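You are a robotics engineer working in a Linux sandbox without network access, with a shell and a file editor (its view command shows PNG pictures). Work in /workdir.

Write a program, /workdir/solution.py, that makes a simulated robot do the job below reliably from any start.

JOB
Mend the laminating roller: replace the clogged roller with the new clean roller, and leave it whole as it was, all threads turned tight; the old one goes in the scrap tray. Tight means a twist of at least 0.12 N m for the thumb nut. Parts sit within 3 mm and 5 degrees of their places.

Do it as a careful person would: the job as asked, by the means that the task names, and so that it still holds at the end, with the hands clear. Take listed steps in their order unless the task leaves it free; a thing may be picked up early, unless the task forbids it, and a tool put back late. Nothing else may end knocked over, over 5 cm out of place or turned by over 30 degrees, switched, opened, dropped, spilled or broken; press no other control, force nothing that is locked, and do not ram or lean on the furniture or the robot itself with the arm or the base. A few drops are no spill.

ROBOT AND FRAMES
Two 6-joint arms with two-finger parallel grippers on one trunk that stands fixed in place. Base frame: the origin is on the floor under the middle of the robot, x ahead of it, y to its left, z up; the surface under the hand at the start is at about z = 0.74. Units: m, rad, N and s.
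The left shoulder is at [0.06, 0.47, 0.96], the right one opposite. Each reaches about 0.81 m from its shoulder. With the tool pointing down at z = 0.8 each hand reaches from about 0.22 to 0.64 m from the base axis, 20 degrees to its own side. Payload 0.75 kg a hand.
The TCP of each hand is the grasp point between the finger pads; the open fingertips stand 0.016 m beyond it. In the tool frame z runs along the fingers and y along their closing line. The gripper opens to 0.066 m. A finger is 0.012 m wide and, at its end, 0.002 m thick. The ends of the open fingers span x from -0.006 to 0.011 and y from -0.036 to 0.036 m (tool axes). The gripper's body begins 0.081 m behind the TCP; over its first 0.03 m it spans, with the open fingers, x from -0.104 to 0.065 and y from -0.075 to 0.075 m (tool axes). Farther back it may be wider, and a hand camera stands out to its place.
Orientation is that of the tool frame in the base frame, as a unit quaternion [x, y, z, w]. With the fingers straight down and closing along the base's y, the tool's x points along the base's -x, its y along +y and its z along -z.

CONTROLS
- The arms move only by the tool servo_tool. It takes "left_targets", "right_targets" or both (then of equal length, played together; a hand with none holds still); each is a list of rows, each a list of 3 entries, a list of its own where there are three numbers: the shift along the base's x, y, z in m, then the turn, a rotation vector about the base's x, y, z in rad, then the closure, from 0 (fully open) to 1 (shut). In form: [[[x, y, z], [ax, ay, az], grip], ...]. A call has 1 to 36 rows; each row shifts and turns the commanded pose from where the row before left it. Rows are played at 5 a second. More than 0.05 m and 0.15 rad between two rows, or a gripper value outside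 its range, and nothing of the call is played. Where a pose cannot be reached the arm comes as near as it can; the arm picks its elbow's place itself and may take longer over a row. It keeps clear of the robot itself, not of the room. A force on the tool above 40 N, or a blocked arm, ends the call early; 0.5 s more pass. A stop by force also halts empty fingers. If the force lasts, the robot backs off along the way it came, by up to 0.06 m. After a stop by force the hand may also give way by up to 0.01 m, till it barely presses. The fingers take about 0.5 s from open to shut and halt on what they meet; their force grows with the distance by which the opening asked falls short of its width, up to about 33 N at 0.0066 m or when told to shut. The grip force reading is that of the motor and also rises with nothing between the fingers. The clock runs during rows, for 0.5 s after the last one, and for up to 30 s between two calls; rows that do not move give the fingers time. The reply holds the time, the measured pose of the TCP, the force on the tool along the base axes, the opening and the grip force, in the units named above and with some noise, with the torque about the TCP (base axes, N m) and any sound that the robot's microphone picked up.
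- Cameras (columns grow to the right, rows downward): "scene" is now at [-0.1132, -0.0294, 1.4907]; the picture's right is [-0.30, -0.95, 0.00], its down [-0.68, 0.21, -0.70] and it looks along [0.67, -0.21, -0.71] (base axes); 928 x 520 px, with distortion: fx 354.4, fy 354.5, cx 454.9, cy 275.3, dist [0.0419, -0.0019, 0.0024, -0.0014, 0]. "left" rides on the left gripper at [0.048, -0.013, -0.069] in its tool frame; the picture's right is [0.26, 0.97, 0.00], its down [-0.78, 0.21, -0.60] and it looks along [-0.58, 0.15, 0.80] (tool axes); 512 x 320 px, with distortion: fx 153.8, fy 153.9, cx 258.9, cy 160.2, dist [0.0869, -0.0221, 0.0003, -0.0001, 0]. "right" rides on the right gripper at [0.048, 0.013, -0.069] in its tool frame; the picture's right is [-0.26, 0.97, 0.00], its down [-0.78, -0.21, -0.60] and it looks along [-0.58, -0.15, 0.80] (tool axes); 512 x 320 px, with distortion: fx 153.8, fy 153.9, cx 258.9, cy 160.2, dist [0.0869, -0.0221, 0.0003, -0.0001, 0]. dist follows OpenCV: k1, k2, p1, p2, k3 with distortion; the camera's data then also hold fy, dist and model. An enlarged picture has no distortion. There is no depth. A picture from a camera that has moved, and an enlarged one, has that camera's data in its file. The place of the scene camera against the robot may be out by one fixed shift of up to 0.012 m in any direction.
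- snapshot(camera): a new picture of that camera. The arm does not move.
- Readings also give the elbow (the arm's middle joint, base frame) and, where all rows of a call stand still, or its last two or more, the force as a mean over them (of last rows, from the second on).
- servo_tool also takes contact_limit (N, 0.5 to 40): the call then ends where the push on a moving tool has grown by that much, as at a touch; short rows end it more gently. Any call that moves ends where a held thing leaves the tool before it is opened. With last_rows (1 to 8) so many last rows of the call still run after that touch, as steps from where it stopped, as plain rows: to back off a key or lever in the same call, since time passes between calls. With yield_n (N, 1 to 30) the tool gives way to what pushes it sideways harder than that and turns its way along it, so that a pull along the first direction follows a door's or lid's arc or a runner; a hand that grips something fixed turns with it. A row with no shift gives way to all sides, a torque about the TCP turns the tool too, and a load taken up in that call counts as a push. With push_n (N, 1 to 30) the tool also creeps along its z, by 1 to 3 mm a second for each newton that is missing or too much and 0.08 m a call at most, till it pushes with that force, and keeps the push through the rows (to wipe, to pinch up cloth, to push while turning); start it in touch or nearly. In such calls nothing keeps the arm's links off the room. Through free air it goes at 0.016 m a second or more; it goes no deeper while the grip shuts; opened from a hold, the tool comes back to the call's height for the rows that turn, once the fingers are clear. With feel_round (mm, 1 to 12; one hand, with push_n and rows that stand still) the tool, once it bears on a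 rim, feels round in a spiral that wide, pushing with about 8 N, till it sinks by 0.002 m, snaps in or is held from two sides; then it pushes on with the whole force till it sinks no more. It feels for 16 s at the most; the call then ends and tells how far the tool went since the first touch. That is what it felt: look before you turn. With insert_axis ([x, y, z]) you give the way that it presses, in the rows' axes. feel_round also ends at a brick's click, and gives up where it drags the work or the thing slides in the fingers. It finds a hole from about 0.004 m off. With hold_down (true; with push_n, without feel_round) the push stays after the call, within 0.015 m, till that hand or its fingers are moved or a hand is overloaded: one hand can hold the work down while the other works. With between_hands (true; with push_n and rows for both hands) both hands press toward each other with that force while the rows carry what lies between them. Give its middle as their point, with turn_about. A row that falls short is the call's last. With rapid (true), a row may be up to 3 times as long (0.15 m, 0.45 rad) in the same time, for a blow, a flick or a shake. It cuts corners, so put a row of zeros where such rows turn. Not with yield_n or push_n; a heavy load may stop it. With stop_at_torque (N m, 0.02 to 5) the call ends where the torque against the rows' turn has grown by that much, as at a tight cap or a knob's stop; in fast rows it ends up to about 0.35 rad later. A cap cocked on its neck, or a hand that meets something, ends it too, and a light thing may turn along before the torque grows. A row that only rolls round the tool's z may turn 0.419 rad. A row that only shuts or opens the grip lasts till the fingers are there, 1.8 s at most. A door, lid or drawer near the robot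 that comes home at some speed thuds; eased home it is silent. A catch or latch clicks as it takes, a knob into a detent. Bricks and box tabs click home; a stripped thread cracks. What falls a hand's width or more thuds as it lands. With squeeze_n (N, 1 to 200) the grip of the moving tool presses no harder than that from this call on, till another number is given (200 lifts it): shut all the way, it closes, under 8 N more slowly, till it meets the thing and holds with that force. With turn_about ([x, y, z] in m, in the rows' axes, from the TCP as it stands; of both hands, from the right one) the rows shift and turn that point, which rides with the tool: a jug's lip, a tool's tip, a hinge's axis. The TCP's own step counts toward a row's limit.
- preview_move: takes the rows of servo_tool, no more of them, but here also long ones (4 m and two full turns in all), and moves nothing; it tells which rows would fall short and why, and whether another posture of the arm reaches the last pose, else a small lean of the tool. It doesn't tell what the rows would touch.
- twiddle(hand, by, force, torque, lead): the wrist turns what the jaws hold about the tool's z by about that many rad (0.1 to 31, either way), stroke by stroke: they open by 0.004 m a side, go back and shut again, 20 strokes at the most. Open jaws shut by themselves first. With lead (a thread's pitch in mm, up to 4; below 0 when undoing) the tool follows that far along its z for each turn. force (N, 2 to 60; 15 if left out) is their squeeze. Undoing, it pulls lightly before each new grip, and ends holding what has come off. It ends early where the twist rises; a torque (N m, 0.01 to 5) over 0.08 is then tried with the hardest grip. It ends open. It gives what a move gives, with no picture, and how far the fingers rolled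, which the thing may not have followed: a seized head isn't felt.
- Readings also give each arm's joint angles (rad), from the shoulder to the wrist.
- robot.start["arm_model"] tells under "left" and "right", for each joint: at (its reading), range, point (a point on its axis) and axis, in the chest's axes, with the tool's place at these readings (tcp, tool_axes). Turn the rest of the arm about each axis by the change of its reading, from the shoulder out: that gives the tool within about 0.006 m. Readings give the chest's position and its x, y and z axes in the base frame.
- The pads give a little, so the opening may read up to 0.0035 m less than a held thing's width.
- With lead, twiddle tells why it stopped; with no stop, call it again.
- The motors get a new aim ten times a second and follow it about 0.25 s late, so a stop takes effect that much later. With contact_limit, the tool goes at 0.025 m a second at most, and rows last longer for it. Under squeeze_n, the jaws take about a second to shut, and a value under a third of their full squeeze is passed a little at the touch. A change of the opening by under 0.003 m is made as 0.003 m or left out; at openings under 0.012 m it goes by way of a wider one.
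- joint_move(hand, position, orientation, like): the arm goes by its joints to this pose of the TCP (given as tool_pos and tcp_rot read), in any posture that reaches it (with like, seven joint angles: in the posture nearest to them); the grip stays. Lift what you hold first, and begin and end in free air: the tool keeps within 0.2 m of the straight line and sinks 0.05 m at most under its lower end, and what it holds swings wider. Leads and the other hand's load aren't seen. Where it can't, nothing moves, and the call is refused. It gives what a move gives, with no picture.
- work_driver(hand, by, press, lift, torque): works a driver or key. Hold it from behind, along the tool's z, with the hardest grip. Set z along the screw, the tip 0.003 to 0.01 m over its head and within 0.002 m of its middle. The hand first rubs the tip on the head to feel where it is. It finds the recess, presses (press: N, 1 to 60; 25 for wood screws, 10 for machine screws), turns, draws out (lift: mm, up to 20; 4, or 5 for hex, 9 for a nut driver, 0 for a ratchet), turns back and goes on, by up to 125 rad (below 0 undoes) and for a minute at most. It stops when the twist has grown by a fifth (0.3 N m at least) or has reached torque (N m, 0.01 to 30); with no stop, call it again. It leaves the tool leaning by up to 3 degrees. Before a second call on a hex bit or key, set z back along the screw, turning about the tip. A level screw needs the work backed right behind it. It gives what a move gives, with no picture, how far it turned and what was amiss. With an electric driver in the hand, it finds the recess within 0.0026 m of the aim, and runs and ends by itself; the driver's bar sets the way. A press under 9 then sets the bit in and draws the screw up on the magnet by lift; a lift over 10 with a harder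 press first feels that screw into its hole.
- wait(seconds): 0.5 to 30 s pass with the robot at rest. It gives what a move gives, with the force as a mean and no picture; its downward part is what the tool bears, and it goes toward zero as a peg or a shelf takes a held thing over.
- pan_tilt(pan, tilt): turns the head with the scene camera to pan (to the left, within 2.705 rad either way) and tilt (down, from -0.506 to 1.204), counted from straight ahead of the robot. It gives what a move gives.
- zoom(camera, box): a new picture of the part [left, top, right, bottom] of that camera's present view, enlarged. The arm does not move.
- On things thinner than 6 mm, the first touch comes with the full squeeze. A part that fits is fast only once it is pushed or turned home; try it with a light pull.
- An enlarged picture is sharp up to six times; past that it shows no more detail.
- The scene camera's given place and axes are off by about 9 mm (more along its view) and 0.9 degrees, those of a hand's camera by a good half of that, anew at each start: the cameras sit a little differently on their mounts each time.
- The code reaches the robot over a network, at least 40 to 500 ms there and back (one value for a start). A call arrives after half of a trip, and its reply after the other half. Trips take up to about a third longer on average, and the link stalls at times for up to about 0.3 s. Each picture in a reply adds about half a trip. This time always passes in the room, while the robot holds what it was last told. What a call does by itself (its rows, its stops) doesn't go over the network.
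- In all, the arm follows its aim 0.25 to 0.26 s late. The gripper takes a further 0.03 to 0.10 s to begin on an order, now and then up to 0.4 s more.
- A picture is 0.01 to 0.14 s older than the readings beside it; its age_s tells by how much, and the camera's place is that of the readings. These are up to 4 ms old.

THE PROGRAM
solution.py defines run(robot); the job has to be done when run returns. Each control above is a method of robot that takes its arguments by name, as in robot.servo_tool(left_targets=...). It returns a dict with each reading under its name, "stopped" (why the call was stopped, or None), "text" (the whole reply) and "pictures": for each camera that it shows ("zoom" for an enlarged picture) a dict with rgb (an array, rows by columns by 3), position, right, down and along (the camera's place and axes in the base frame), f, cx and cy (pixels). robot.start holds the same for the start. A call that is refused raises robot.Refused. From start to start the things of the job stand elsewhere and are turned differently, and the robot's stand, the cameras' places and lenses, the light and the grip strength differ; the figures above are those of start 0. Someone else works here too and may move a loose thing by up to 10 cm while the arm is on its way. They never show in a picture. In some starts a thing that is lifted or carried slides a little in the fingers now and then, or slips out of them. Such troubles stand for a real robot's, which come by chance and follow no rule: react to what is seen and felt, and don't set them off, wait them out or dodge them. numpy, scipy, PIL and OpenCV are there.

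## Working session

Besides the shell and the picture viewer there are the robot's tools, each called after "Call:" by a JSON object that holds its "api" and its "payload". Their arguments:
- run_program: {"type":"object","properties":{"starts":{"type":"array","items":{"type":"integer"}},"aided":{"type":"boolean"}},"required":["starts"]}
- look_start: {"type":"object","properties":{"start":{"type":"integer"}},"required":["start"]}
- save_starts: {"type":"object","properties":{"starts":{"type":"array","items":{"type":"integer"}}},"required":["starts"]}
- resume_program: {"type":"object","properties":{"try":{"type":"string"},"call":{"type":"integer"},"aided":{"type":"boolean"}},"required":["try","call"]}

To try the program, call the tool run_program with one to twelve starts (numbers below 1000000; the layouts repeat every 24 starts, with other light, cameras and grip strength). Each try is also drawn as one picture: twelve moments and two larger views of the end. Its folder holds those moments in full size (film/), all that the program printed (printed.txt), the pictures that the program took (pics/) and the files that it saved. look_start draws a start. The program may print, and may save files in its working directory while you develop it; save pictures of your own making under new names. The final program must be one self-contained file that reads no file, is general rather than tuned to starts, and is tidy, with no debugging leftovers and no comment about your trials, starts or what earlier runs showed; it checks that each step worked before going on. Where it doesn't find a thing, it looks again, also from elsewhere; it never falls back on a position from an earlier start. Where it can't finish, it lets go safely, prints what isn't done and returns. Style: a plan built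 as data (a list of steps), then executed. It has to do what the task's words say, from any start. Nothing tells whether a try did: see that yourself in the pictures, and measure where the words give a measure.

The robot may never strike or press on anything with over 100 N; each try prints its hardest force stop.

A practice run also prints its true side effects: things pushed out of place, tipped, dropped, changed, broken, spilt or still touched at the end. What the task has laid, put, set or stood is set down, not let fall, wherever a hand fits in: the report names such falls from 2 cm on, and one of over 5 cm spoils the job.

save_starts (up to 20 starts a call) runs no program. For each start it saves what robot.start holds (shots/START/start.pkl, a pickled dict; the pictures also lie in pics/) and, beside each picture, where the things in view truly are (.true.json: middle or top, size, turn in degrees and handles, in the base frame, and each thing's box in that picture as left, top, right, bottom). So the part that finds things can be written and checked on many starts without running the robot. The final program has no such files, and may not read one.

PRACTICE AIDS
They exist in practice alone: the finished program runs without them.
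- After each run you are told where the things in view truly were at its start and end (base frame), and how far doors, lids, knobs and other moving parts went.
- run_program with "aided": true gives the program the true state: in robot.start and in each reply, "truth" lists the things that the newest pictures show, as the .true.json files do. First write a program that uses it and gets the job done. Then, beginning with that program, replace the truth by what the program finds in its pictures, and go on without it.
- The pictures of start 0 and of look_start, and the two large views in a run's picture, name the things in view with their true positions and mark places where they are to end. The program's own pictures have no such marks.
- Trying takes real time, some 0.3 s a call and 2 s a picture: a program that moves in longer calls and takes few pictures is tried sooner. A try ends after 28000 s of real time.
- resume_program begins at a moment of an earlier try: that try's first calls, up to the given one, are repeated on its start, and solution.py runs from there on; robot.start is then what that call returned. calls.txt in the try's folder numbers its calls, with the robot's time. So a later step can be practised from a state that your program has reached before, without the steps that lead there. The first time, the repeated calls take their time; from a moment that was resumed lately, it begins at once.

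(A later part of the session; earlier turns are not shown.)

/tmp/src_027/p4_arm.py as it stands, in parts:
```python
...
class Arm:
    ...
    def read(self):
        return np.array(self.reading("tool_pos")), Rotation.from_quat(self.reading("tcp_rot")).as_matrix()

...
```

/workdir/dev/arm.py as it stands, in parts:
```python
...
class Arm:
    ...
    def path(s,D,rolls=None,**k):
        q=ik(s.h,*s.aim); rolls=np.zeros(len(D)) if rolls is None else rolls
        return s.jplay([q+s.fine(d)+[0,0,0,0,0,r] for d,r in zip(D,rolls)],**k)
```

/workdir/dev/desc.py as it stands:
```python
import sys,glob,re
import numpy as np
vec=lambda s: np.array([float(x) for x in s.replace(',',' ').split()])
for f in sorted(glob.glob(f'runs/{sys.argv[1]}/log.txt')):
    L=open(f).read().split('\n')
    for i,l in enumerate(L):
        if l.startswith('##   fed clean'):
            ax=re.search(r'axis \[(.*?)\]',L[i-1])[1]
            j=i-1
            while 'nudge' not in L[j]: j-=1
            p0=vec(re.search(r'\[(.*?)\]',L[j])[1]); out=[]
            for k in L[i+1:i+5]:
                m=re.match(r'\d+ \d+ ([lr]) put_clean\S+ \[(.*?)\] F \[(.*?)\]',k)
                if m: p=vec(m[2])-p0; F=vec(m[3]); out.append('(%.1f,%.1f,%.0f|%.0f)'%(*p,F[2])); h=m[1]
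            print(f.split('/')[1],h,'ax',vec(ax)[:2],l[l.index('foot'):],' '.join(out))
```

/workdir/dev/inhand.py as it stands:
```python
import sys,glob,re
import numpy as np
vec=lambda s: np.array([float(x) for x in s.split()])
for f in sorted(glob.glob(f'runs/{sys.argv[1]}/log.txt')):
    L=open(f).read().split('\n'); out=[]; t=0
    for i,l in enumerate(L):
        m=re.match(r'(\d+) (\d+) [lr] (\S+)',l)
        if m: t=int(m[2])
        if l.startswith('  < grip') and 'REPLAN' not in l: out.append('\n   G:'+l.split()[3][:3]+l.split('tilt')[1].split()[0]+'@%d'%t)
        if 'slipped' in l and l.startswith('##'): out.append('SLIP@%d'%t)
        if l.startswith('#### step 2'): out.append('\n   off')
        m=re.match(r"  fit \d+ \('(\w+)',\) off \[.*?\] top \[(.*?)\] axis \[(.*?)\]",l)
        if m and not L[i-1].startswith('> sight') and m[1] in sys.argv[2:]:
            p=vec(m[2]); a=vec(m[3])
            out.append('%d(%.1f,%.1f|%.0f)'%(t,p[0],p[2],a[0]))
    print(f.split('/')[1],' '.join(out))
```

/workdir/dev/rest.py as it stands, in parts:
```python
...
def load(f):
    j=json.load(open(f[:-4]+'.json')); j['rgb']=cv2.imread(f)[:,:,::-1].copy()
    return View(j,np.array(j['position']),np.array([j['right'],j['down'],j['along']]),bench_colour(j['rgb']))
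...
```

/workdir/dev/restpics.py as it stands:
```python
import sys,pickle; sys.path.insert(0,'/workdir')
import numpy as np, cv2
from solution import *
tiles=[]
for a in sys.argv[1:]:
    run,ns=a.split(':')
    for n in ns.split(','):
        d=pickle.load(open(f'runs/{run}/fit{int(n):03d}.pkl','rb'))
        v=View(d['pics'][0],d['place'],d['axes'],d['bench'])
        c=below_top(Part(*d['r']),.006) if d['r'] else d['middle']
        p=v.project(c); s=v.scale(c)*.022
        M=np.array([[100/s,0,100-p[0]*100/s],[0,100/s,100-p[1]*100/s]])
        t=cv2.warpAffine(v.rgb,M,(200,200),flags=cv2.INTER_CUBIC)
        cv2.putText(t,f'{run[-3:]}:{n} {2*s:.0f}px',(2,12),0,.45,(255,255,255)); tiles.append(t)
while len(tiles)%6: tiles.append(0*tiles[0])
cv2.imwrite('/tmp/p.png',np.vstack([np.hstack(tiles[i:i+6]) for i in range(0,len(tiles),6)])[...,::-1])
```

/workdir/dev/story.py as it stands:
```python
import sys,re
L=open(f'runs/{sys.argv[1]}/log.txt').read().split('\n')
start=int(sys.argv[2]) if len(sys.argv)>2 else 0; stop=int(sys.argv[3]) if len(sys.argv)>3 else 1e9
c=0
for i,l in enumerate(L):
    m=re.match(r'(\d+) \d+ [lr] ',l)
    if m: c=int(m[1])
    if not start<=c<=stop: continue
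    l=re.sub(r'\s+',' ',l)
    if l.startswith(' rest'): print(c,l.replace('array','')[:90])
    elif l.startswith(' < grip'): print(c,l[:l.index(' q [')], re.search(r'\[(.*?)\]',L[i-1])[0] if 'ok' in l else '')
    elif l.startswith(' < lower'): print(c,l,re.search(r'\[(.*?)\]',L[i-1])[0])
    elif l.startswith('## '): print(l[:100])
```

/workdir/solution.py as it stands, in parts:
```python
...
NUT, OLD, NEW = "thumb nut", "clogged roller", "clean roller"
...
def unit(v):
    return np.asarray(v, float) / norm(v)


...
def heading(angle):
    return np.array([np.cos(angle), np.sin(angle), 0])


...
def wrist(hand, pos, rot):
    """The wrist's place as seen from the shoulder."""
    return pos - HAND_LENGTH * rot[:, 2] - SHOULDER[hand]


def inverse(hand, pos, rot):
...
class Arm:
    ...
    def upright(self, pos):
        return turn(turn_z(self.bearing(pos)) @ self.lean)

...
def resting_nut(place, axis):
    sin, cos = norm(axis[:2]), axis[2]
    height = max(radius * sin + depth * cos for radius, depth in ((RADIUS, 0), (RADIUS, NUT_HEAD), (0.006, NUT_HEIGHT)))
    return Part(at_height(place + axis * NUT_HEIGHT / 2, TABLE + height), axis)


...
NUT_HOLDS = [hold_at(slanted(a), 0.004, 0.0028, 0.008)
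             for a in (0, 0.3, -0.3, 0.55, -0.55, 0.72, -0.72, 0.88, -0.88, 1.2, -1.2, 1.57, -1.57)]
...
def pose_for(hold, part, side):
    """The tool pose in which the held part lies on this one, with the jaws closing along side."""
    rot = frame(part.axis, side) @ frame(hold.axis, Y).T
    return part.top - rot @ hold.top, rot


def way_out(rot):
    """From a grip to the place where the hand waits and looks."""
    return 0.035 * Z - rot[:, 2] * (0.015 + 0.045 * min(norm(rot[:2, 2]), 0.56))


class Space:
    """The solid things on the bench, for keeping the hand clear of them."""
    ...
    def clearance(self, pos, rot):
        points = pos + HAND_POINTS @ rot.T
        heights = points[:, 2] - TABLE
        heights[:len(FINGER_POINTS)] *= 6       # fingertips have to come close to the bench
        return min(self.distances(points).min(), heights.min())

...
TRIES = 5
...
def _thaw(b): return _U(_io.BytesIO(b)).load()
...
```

View /tmp/p.png

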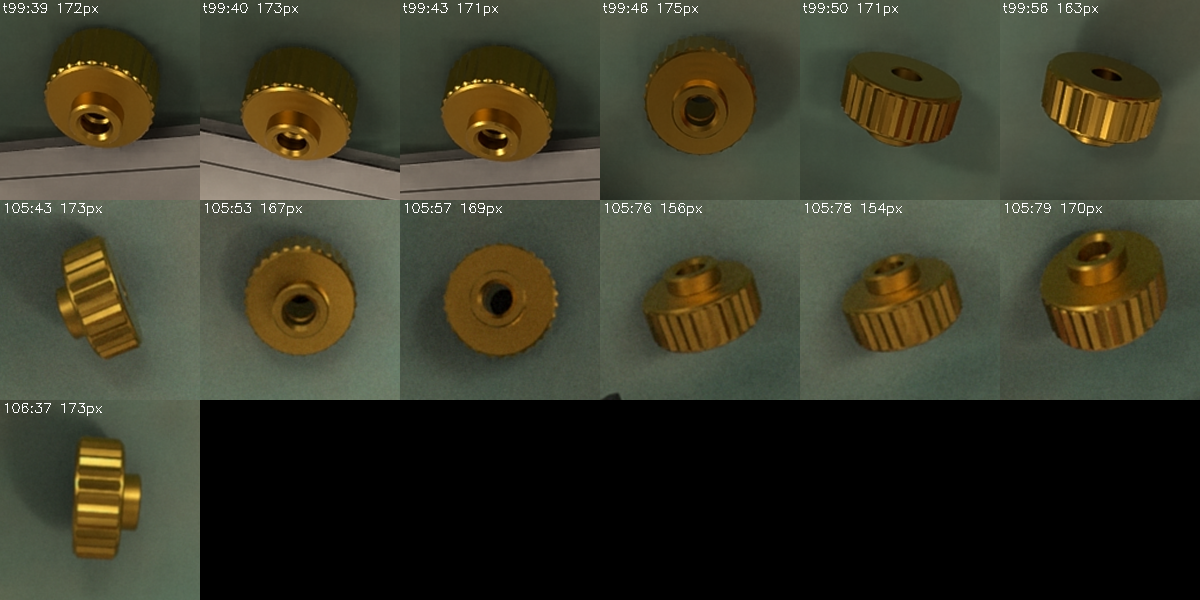

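```bash
cd /workdir
cat > /tmp/t2.py <<'E'
import sys,pickle; sys.path.insert(0,'/workdir')
import solution as S
from solution import *
np.set_printoptions(precision=2)
job=S._thaw(pickle.load(open('runs/036_start106/step6.pkl','rb'))['job']); room=job.room
sp=Space(room,without=[NUT])
for y in np.arange(8)*np.pi/4:
  part=resting_nut(np.array([.354,-.122,0]),heading(y)); out=[]
  for h in NUT_HOLDS[7:]:
    flat=unit(np.cross(Z,part.axis)); best=None
    for sg in (1,-1):
      pos,rot=pose_for(h,part,flat*sg)
      if rot[2,2]<0:
        q=inverse('right',pos,rot); w=pos+way_out(rot)
        out.append('%.2f:r%.0f q%.1f,%.1f c%.0f/%.0f'%(-np.arcsin(h.axis[0]),1000*norm(wrist('right',pos,rot)),q[4],q[5],1000*sp.clearance(pos,rot),1000*sp.clearance(w,rot)))
  print('%.1f'%y,' | '.join(out))
E
python /tmp/t2.py
```

```text
0.0 0.88:r557 q1.6,0.6 c0/0 | -0.88:r553 q1.6,-2.6 c0/0 | 1.20:r512 q1.3,0.6 c0/8 | -1.20:r508 q1.2,-2.5 c0/8 | 1.57:r459 q0.9,0.9 c6/32 | -1.57:r456 q0.8,-2.3 c4/25
0.8 0.88:r595 q2.0,0.1 c0/0 | -0.88:r590 q2.0,-3.1 c0/0 | 1.20:r536 q1.4,0.1 c0/10 | -1.20:r531 q1.4,-3.1 c0/10 | 1.57:r462 q0.9,0.1 c2/34 | -1.57:r456 q0.8,-3.1 c0/24
1.6 0.88:r570 q1.7,-0.5 c0/18 | -0.88:r566 q1.7,2.6 c0/19 | 1.20:r520 q1.3,-0.5 c0/15 | -1.20:r516 q1.3,2.6 c0/15 | 1.57:r460 q0.9,-0.7 c0/16 | -1.57:r456 q0.8,2.4 c0/16
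2.4 0.88:r489 q1.2,-0.8 c20/29 | -0.88:r487 q1.2,2.3 c11/52 | 1.20:r470 q1.0,-1.0 c13/39 | -1.20:r468 q1.0,2.1 c8/39 | 1.57:r456 q0.8,-1.5 c0/18 | -1.57:r456 q0.8,1.7 c0/18
3.1 0.88:r385 q0.7,-0.9 c0/0 | -0.88:r386 q0.7,2.2 c18/45 | 1.20:r408 q0.6,-1.6 c19/44 | -1.20:r411 q0.6,1.5 c19/44 | 1.57:r452 q0.8,-2.3 c4/25 | -1.57:r455 q0.8,0.9 c6/35
3.9 0.88:r323 q0.3,-0.2 c2/29 | -0.88:r326 q0.3,3.0 c1/34 | 1.20:r375 q0.2,-2.9 c6/40 | -1.20:r380 q0.3,0.2 c6/38 | 1.57:r450 q0.8,-3.1 c2/25 | -1.57:r455 q0.8,0.1 c2/36
4.7 0.88:r365 q0.5,0.8 c0/17 | -0.88:r367 q0.5,-2.3 c0/17 | 1.20:r398 q0.5,1.8 c0/32 | -1.20:r401 q0.5,-1.3 c5/32 | 1.57:r451 q0.8,2.4 c1/18 | -1.57:r455 q0.8,-0.7 c0/18
5.5 0.88:r467 q1.1,0.9 c0/20 | -0.88:r466 q1.1,-2.3 c0/20 | 1.20:r456 q0.9,1.2 c0/24 | -1.20:r456 q0.9,-2.0 c0/25 | 1.57:r455 q0.8,1.6 c0/17 | -1.57:r456 q0.8,-1.5 c0/17
```

```bash
cd /workdir && python - <<'E'
import re,glob
import numpy as np
np.set_printoptions(precision=1,suppress=True)
vec=lambda s: np.array([float(x) for x in s.replace(',',' ').split()])
for f in ['runs/036_start100/log.txt','runs/035_start89/log.txt','runs/036_start101/log.txt','runs/036_start99/log.txt']:
    t=open(f).read(); t=t[t.index('#### step 6'):]; L=t.split('\n'); print(f); first=None
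    for i,l in enumerate(L):
        if '< feel_down' in l:
            aim,touch,end=[vec(x) for x in re.findall(r'\[(.*?)\]',l)]
            if first is None: first=aim
            pre=[k for k in L[max(i-25,0):i] if 'nudge' in k][-1]
            print('  aim',aim-first,'touch',aim-first+touch,'end %.1f'%end[2],'Fz',vec(re.findall(r'\[(.*?)\]',pre)[1])[2],'roll->',vec(re.findall(r'\[(.*?)\]',L[i+1])[0])-first, 'pull',[vec(re.findall(r'\[(.*?)\]',k)[1])[2] for k in L[i+3:i+5] if 'is_fast' in k])
E
grep -A60 "fed thumb" runs/036_start100/log.txt | grep "< sight" | head -3; grep -B2 "#### step 2" runs/036_start100/log.txt | head -2 | cut -c1-150
```

```text
runs/036_start100/log.txt
  aim [0. 0. 0.] touch [ 0.5 -0.5 -2.1] end -2.9 Fz 3.5 roll-> [ 0.4  0.  -3. ] pull [np.float64(-1.9), np.float64(-3.6)]
  aim [-0.4  0.6  0. ] touch [ 0.1  0.3 -3. ] end -3.0 Fz 5.0 roll-> [ 0.6  0.5 -2.9] pull [np.float64(-2.4), np.float64(-3.2)]
  aim [-1.4  0.2  0. ] touch [-1.8  0.5 -2.7] end -3.2 Fz 4.2 roll-> [-0.8 -1.8 -3.1] pull [np.float64(-2.4), np.float64(-3.2)]
  aim [0.6 1.8 0. ] touch [ 0.1  2.3 -4.4] end -4.5 Fz 1.3 roll-> [-3.2 -0.7 -4.5] pull [np.float64(-2.6), np.float64(-3.8)]
  aim [-0.4 -1.2  0.1] touch [-0.3  0.  -3.1] end -3.5 Fz 7.1 roll-> [-3.6 -1.3 -4. ] pull [np.float64(-1.7), np.float64(-3.1)]
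  aim [ 2.1  1.  -0.3] touch [ 2.7  0.3 -2.7] end -2.6 Fz 0.9 roll-> [-3.2 -0.4 -6.7] pull [np.float64(-1.8), np.float64(-2.6)]
  aim [-0.2 -1.7 -0.2] touch [ 1.1 -3.   5.3] end 5.5 Fz 0.5 roll-> [ 1.1 -2.3  2.3] pull [np.float64(-4.2), np.float64(-2.7)]
  aim [-0.7 -1.7 -0.1] touch [ 1.1 -1.7 -2.8] end -2.6 Fz 5.0 roll-> [ 1.  -1.8 -2.7] pull [np.float64(-2.5), np.float64(-3.2)]
  aim [-1.2 -1.6 -0.1] touch [-1.5 -1.6 -2.4] end -2.6 Fz 2.9 roll-> [-0.5 -1.2 -2.6] pull [np.float64(-2.4), np.float64(-2.7)]
  aim [ 1.8  1.9 -0.2] touch [ 1.1  2.7 -3.1] end -3.0 Fz 5.8 roll-> [-2.4 -1.3 -4.1] pull [np.float64(-1.5), np.float64(-2.5)]
  aim [ 2.3  1.7 -0.1] touch [ 2.   2.1 -3. ] end -3.2 Fz 6.6 roll-> [-2.3 -1.2 -3.7] pull [np.float64(-2.4), np.float64(-3.4)]
  aim [-1.7  2.3  0. ] touch [-0.4  1.3  4.4] end 4.4 Fz 1.3 roll-> [-1.9  2.9 -0.5] pull [np.float64(-1.6), np.float64(-2.6)]
  aim [-1.8  2.9 -0.1] touch [-0.8  1.9 -2.1] end -2.0 Fz 0.0 roll-> [-1.9  2.9 -3.6] pull [np.float64(-3.6), np.float64(-1.8)]
  aim [-1.8  3.5 -0.1] touch [-2.2  4.  -4.1] end -8.4 Fz 5.7 roll-> [-2.1  0.3 -8.6] pull [np.float64(-13.8), np.float64(2.6)]
runs/035_start89/log.txt
  aim [0. 0. 0.] touch [ 0.2  0.  -2. ] end -2.0 Fz 5.7 roll-> [-2.1 -1.2 -2.6] pull [np.float64(-1.2), np.float64(-1.1)]
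  aim [-1.  -0.4  5.4] touch [-1.2 -0.2  3.1] end -2.8 Fz 3.3 roll-> [-0.7  0.   1.5] pull [np.float64(-0.2), np.float64(-1.4)]
  aim [ 0.7 -2.6  5.6] touch [ 1.5 -3.7  4.6] end -1.0 Fz 5.2 roll-> [-1.7 -4.   4.8] pull [np.float64(-1.5), np.float64(-1.6)]
  aim [ 1.3 -1.8  8. ] touch [ 2.1 -1.4  5.9] end -2.1 Fz 2.8 roll-> [ 0.2 -1.8  5.6] pull [np.float64(-0.8), np.float64(-1.5)]
  aim [-0.1 -4.2  7.8] touch [-0.2 -4.4  5.8] end -2.1 Fz 5.8 roll-> [-0.4 -4.8  5.7] pull [np.float64(-1.3), np.float64(-1.8)]
  aim [-0.2 -0.8  7.7] touch [-0.8 -0.5  2.8] end -6.8 Fz 5.7 roll-> [-0.6 -0.8 -0.3] pull [np.float64(-15.8), np.float64(3.8)]
runs/036_start101/log.txt
  aim [0. 0. 0.] touch [1.3 1.7 7. ] end 7.0 Fz 1.2 roll-> [0.4 1.8 4. ] pull [np.float64(-2.7), np.float64(-2.2)]
  aim [0.1 0.  0.1] touch [-0.9 -0.5 -3.8] end -1.5 Fz 0.4 roll-> [ 1.5 -0.5 -3.3] pull [np.float64(-1.4), np.float64(-1.1)]
  aim [ 0.5 -0.5  4.4] touch [ 2.2 -0.5  2.3] end -3.1 Fz 4.3 roll-> [1.1 0.6 1.6] pull [np.float64(-1.7), np.float64(-2.1)]
  aim [-0.1  0.   4.2] touch [-0.1  0.8  5.8] end 1.6 Fz -0.5 roll-> [0.4 1.2 4.6] pull [np.float64(-0.8), np.float64(-1.9)]
  aim [ 0.4 -1.   6.3] touch [ 1.6 -0.9  3.9] end -2.9 Fz 8.2 roll-> [1.1 0.6 3.1] pull [np.float64(-0.9), np.float64(-2.7)]
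runs/036_start99/log.txt
  aim [0. 0. 0.] touch [ 0.5 -0.5  0.3] end 0.3 Fz 0.6 roll-> [-1.  -1.4 -1.9] pull [np.float64(-3.0), np.float64(-2.3)]
  aim [-0.1  1.4 -7.3] touch [ -0.1   1.  -10.9] end -3.8 Fz 5.6 roll-> [ -1.8  -1.4 -11.8] pull [np.float64(-14.2), np.float64(2.4)]
  < sight [427.4  76.1 864.7] lean [-0.6 -2.6  0. ]
  < sight [427.4  75.9 863.4] lean [-0.6 -2.6  0. ]
  < sight [427.2  76.5 863.5] lean [-0.6 -2.6  0. ]
  fit 6 ('brass', 'resin') off [ 0.8 -0.  -1.2] top [1.6 0.7 9.8] axis [  0.   -0.1 -57.3] foot [ 1.6  0.9 84.8] agree 0.87
  < sight [428.6  73.9 862.1] lean [-0.4 -2.6  0. ]
```

```bash
cd /workdir && python - <<'E'
import pickle,re,cv2,numpy as np
tiles=[]
for s,ks in ((100,(0,1)),(96,(0,)),(97,(0,)),(103,(0,)),(107,(0,))):
    t=open(f'runs/036_start{s}/log.txt').read(); t=t[t.index('#### step 6'):]; L=t.split('\n')
    ns=[int(L[i-1].split()[1]) for i,l in enumerate(L) if 'feed/move' in l and L[i-1].startswith('  fit')]
    for k in ks:
        d=pickle.load(open(f'runs/036_start{s}/fit{ns[k]:03d}.pkl','rb')); im=d['pics'][0]['rgb']
        tiles.append(cv2.resize(im,(400,250)))
cv2.imwrite('/tmp/p.png',np.vstack([np.hstack(tiles[i:i+3]) for i in (0,3)])[...,::-1])
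E
```

```text
(no output)
```

View /tmp/p.png

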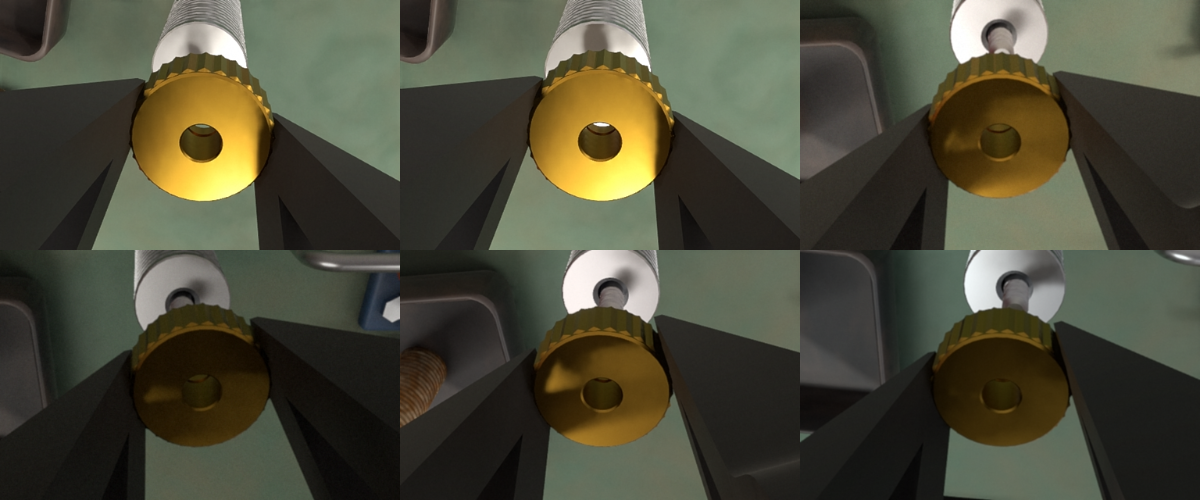

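```bash
cd /workdir; wc -l src/*; cat build.sh
```

```text
  111 src/debug.py
  152 src/p1_geometry.py
  139 src/p2_view.py
  234 src/p3_eye.py
  194 src/p4_arm.py
  190 src/p5_room.py
  182 src/p6_planner.py
  661 src/p7_job.py
 1863 total
#!/bin/bash
# build.sh [clean] | build.sh RESUME STOP
cd /workdir; cat src/p[1-7]_*.py > solution.py
if [ "$1" != clean ]; then cat src/debug.py >> solution.py; echo "RESUME, STOP = ${1:-None}, ${2:-None}" >> solution.py; fi
python -c "import solution"
```

```bash
cd /workdir; cat src/p1_geometry.py src/p2_view.py
```

```text
"""Replace the clogged roller of a laminating roller that is held in a vice.

The scene camera maps the bench, the hand cameras measure each part before and
after it is gripped, and a small planner picks grips that keep the hand clear
of everything else.  The job itself is the list PLAN at the end of the file.
"""
from collections import namedtuple
from itertools import islice, product

import cv2
import numpy as np
from numpy.linalg import norm
from scipy.ndimage import map_coordinates
from scipy.spatial.transform import Rotation

# ------------------------------------------------------------------ the parts

TABLE = 0.74            # height of the bench top
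RADIUS = 0.0123         # of rollers and nut
ROLLER_LENGTH = 0.075
NUT_HEIGHT = 0.014
NUT_HEAD = 0.008        # the knurled part; a narrower boss is under it
SEAT = 0.770            # height of the washer that a roller rests on
AXLE_TIP = 0.857
NUT_TOP = SEAT + ROLLER_LENGTH + 0.001 + NUT_HEIGHT
TRAY = np.array([0.130, 0.100, 0.032])
TRAY_FLOOR = TABLE + 0.004

X, Y, Z = np.eye(3)
Part = namedtuple("Part", "top axis")   # middle of the upper face, and the way it faces
Kind = namedtuple("Kind", "colour length")
NUT, OLD, NEW = "thumb nut", "clogged roller", "clean roller"
KINDS = {NUT: Kind("brass", NUT_HEIGHT), OLD: Kind("resin", ROLLER_LENGTH), NEW: Kind("steel", ROLLER_LENGTH)}


class Trouble(Exception):
    """A step did not work; it may be tried again."""


# ------------------------------------------------------------------- geometry

def unit(v):
    return np.asarray(v, float) / norm(v)


def turn(vector):
    return Rotation.from_rotvec(np.array(vector, float)).as_matrix()


def turn_vector(matrix):
    return Rotation.from_matrix(matrix).as_rotvec()


def turn_y(angle):
    c, s = np.cos(angle), np.sin(angle)
    return np.array([[c, 0, s], [0, 1, 0], [-s, 0, c]])


def turn_z(angle):
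    c, s = np.cos(angle), np.sin(angle)
    return np.array([[c, -s, 0], [s, c, 0], [0, 0, 1]])


def turn_between(a, b):
    """The smallest rotation that takes direction a to direction b."""
    w = np.cross(a, b)
    return turn(w / max(norm(w), 1e-12) * np.arctan2(norm(w), a @ b))


def across(a):
    """Two unit vectors square to a and to each other."""
    u = unit(np.cross(a, X if abs(a[0]) < 0.8 else Y))
    return u, np.cross(a, u)


def level(v):
    return np.asarray(v) * [1, 1, 0]


def at_height(p, z):
    return np.array([p[0], p[1], z])


def heading(angle):
    return np.array([np.cos(angle), np.sin(angle), 0])


def grid(*axes):
    return np.stack(np.meshgrid(*axes, indexing="ij"), -1).reshape(-1, len(axes))


def span(reach, step):
    return np.arange(-round(reach / step), round(reach / step) + 1) * step


def moved(part, shift, rot=np.eye(3)):
    return Part(shift + rot @ part.top, rot @ part.axis)


def below_top(part, depth):
    return part.top - depth * part.axis


def tool(yaw, tilt=0.0):
    """Tool axes with the fingers down, swung forward by tilt toward the heading yaw."""
    return turn_z(yaw) @ turn_y(-tilt) @ np.diag([-1.0, 1.0, -1.0])


# ----------------------------------------------------------------- kinematics

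SHOULDER = {"left": np.array([0.06, 0.47, 0.96]), "right": np.array([0.06, -0.47, 0.96])}
UPPER_ARM, ARM_BEND, FOREARM, HAND_LENGTH = 0.30594, 0.1974, 0.3, 0.1997
WRIST_REACH = 0.598


def forward(hand, q):
    upper = turn_z(q[0]) @ turn_y(q[1] + ARM_BEND)
    fore = turn_z(q[0]) @ turn_y(q[1] + q[2])
    rot = fore @ turn_z(q[3]) @ turn_y(q[4]) @ turn_z(q[5])
    return SHOULDER[hand] + UPPER_ARM * upper[:, 2] + FOREARM * fore[:, 2] + HAND_LENGTH * rot[:, 2], rot


def wrist(hand, pos, rot):
    """The wrist's place as seen from the shoulder."""
    return pos - HAND_LENGTH * rot[:, 2] - SHOULDER[hand]


def inverse(hand, pos, rot):
    w = wrist(hand, pos, rot)
    cos = np.clip((w @ w - UPPER_ARM ** 2 - FOREARM ** 2) / (2 * UPPER_ARM * FOREARM), -1, 0.9995)
    bend = np.arccos(cos)
    waist = np.arctan2(w[1], w[0])
    lift = np.arctan2(norm(w[:2]), w[2]) - np.arctan2(FOREARM * np.sin(bend), UPPER_ARM + FOREARM * cos)
    m = (turn_z(waist) @ turn_y(lift + bend)).T @ rot
    return np.array([waist, lift - ARM_BEND, bend + ARM_BEND, np.arctan2(m[1, 2], m[0, 2]),
                     np.arccos(np.clip(m[2, 2], -1, 1)), np.arctan2(m[2, 1], -m[2, 0])])


def jacobian(hand, q):
    pos, rot = forward(hand, q)
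    moved = [forward(hand, q + step) for step in 1e-6 * np.eye(6)]
    return np.array([np.r_[p - pos, turn_vector(r @ rot.T)] for p, r in moved]).T / 1e-6


def within_reach(hand, pos, rot):
    """The same tool axes, leaned away from the shoulder as far as the arm's length demands."""
    out = pos - SHOULDER[hand]
    cos = (out @ out + HAND_LENGTH ** 2 - WRIST_REACH ** 2) / (2 * norm(out) * HAND_LENGTH)
    excess = np.arccos(rot[:, 2] @ unit(out)) - np.arccos(np.clip(cos, -1, 1))
    return turn(unit(np.cross(rot[:, 2], out)) * excess) @ rot if excess > 0 else rot


# ------------------------------------------------------------------- pictures

# Mean and spread of log(R/G), log(G/B) and log brightness, each less the bench's.
COLOURS = {
    "bench": ((0.00, 0.00, -0.10), (0.055, 0.030, 0.25)),
    "brass": ((0.43, 0.74, -0.15), (0.090, 0.220, 0.40)),
    "resin": ((0.40, 0.20, -0.05), (0.085, 0.120, 0.33)),
    "steel": ((0.13, -0.14, 0.00), (0.045, 0.040, 0.28)),
    "paper": ((0.15, -0.15, 0.60), (0.030, 0.030, 0.10)),
    "tray": ((0.20, -0.17, -0.58), (0.045, 0.050, 0.16)),
    "red": ((0.88, 0.03, -0.10), (0.170, 0.100, 0.35)),
    "blue": ((-0.10, -0.42, -0.40), (0.070, 0.090, 0.35)),
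}


def log_colour(rgb, blur):
    r, g, b = cv2.split(np.log(cv2.GaussianBlur(rgb.astype(np.float32), (0, 0), blur) + 8))
    return cv2.merge([r - g, g - b, (r + g + b) / 3])


def bench_colour(rgb):
    """The colour of the green bench in this camera, which sets its white balance."""
    pixels = log_colour(rgb, 1.5).reshape(-1, 3)
    green = pixels[(pixels[:, 1] - pixels[:, 0] > 0.16) & (pixels[:, 0] < 0.02) & (pixels[:, 1] > 0.04)]
    if len(green) < 0.03 * len(pixels):
        raise Trouble("the bench is not in view")
    return np.median(green, 0)


def cylinder(part, length, radius=RADIUS):
    """Corners of a cylinder that hangs from the part's top."""
    u, v = across(part.axis)
    angles = np.linspace(0, 2 * np.pi, 20, endpoint=False)[:, None]
    ring = part.top + radius * (np.cos(angles) * u + np.sin(angles) * v)
    return np.vstack([ring, ring - length * part.axis])


def block(middle, yaw, size):
    """Corners of a box that stands on the bench."""
    corners = grid([-0.5, 0.5], [-0.5, 0.5], [0, 1]) * size
    return at_height(middle, TABLE) + corners @ turn_z(yaw).T


class View:
    """An undistorted picture with the place and axes of its camera."""

    def __init__(self, picture, place, axes, bench=None):
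        self.rgb, self.f = picture["rgb"], picture["f"]
        self.centre = np.array([picture["cx"], picture["cy"]])
        self.place, self.axes, self.bench = place, axes, bench
        self.hidden = np.zeros(self.rgb.shape[:2], np.uint8)
        self.classes = None
        self.soften(1.0)

    def soften(self, blur, vivid=0):
        """Prepare the image for finding edges; vivid stresses colour over shading."""
        image = cv2.GaussianBlur(np.sqrt(self.rgb.astype(np.float32) / 255 + 0.01), (0, 0), blur)
        self.image = (image + vivid * (image - image.mean(2, keepdims=True))) * blur

    def project(self, points):
        d = (np.asarray(points) - self.place) @ self.axes.T
        return self.centre + self.f * d[..., :2] / np.maximum(d[..., 2:], 0.005)

    def ray(self, pixel):
        return unit(np.r_[(pixel - self.centre) / self.f, 1] @ self.axes)

    def on_level(self, pixel, z):
        ray = self.ray(pixel)
        return self.place + ray * (z - self.place[2]) / ray[2]

    def scale(self, point):
        """Pixels to the metre at this point."""
        return self.f / ((point - self.place) @ self.axes[2])

    def shows(self, pixels):
        size = np.array(self.rgb.shape[1::-1])
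        inside = np.all((pixels > 3) & (pixels < size - 4), -1)
        return inside & (self.sample(self.hidden, pixels) == 0)

    def hide(self, points, margin=0):
        hull = cv2.convexHull(np.clip(self.project(points), -2e4, 2e4).astype(np.int32))
        cv2.fillConvexPoly(self.hidden, hull, 1)
        cv2.polylines(self.hidden, [hull], True, 1, max(1, int(2 * margin)))

    @staticmethod
    def sample(image, pixels):
        flat = pixels.reshape(len(pixels), -1, 2).astype(np.float32)
        values = cv2.remap(image, flat, None, cv2.INTER_LINEAR, borderMode=cv2.BORDER_REPLICATE)
        return values.reshape(pixels.shape[:-1] + image.shape[2:])

    def evidence(self, *colours, unsure=()):
        """Per pixel: 1 where it has one of these colours, -1 where another, 0 where hidden or unsure."""
        if self.classes is None:
            colour = log_colour(self.rgb, 1.5) - self.bench
            weights = {name: np.exp(-0.5 * (((colour - np.float32(mean)) / np.float32(spread)) ** 2).sum(2))
                       for name, (mean, spread) in COLOURS.items()}
            weights["other"] = np.full(self.hidden.shape, 1e-3, np.float32)
            total = sum(weights.values())
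            self.classes = {name: weight / total for name, weight in weights.items()}
        share = sum(self.classes[name] for name in 2 * colours + unsure)
        return ((share - 1) * (self.hidden == 0)).astype(np.float32)

    def match(self, evidence, solid, reach):
        """Slide a convex solid's outline over the evidence; give its best score and shift in pixels."""
        pixels = self.project(solid)
        rim = int(np.clip(0.005 * self.scale(solid.mean(0)), 4, 40))
        corner = np.floor(pixels.min(0)) - rim
        size = np.ceil(pixels.max(0) - corner).astype(int) + rim + 1
        if size.max() > 1500:
            return -1.0, np.zeros(2)
        hull = cv2.convexHull(np.round((pixels - corner) * 16).astype(np.int32))
        inside = cv2.fillConvexPoly(np.zeros(size[::-1], np.float32), hull, 1, shift=4)
        around = cv2.polylines(inside.copy(), [hull], True, 1, 2 * rim, shift=4) - inside
        window = cv2.warpAffine(evidence, np.c_[np.eye(2), reach - corner], tuple(map(int, size + 2 * reach)))
        scores = cv2.matchTemplate(window, 0.65 * inside / inside.sum() - 0.35 * around / around.sum(), cv2.TM_CCORR)
        _, best, _, where = cv2.minMaxLoc(scores)
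        return best, np.array(where) - reach

    def edges(self, pixels, normals, reach, keep=3):
        """The strongest edges across an outline: their offsets along the normals, and their strengths."""
        steps, along = np.arange(-reach - 2, reach + 3.0), np.arange(-3, 4.0)
        tangents = np.c_[-normals[:, 1], normals[:, 0]]
        patch = (pixels[:, None, None] + steps[None, :, None, None] * normals[:, None, None]
                 + along[None, None, :, None] * tangents[:, None, None])
        profile = self.sample(self.image, patch).mean(2)
        slope = norm(profile[:, 2:] - profile[:, :-2], axis=2)
        before, here, after = slope[:, :-2], slope[:, 1:-1], slope[:, 2:]
        peaks = np.where((here >= before) & (here > after), here, 0)
        offsets = steps[2:-2] + np.clip(0.5 * (before - after) / np.minimum(before - 2 * here + after, -1e-9), -1, 1)
        order = np.argsort(-peaks, 1)[:, :keep]
        return np.take_along_axis(offsets, order, 1), np.take_along_axis(peaks, order, 1)

    def normals(self, points, tangents):
        pixels = self.project(points)
        d = self.project(points + 1e-4 * tangents) - pixels
        d /= norm(d, axis=1, keepdims=True) + 1e-12
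        return pixels, np.c_[d[:, 1], -d[:, 0]]
```

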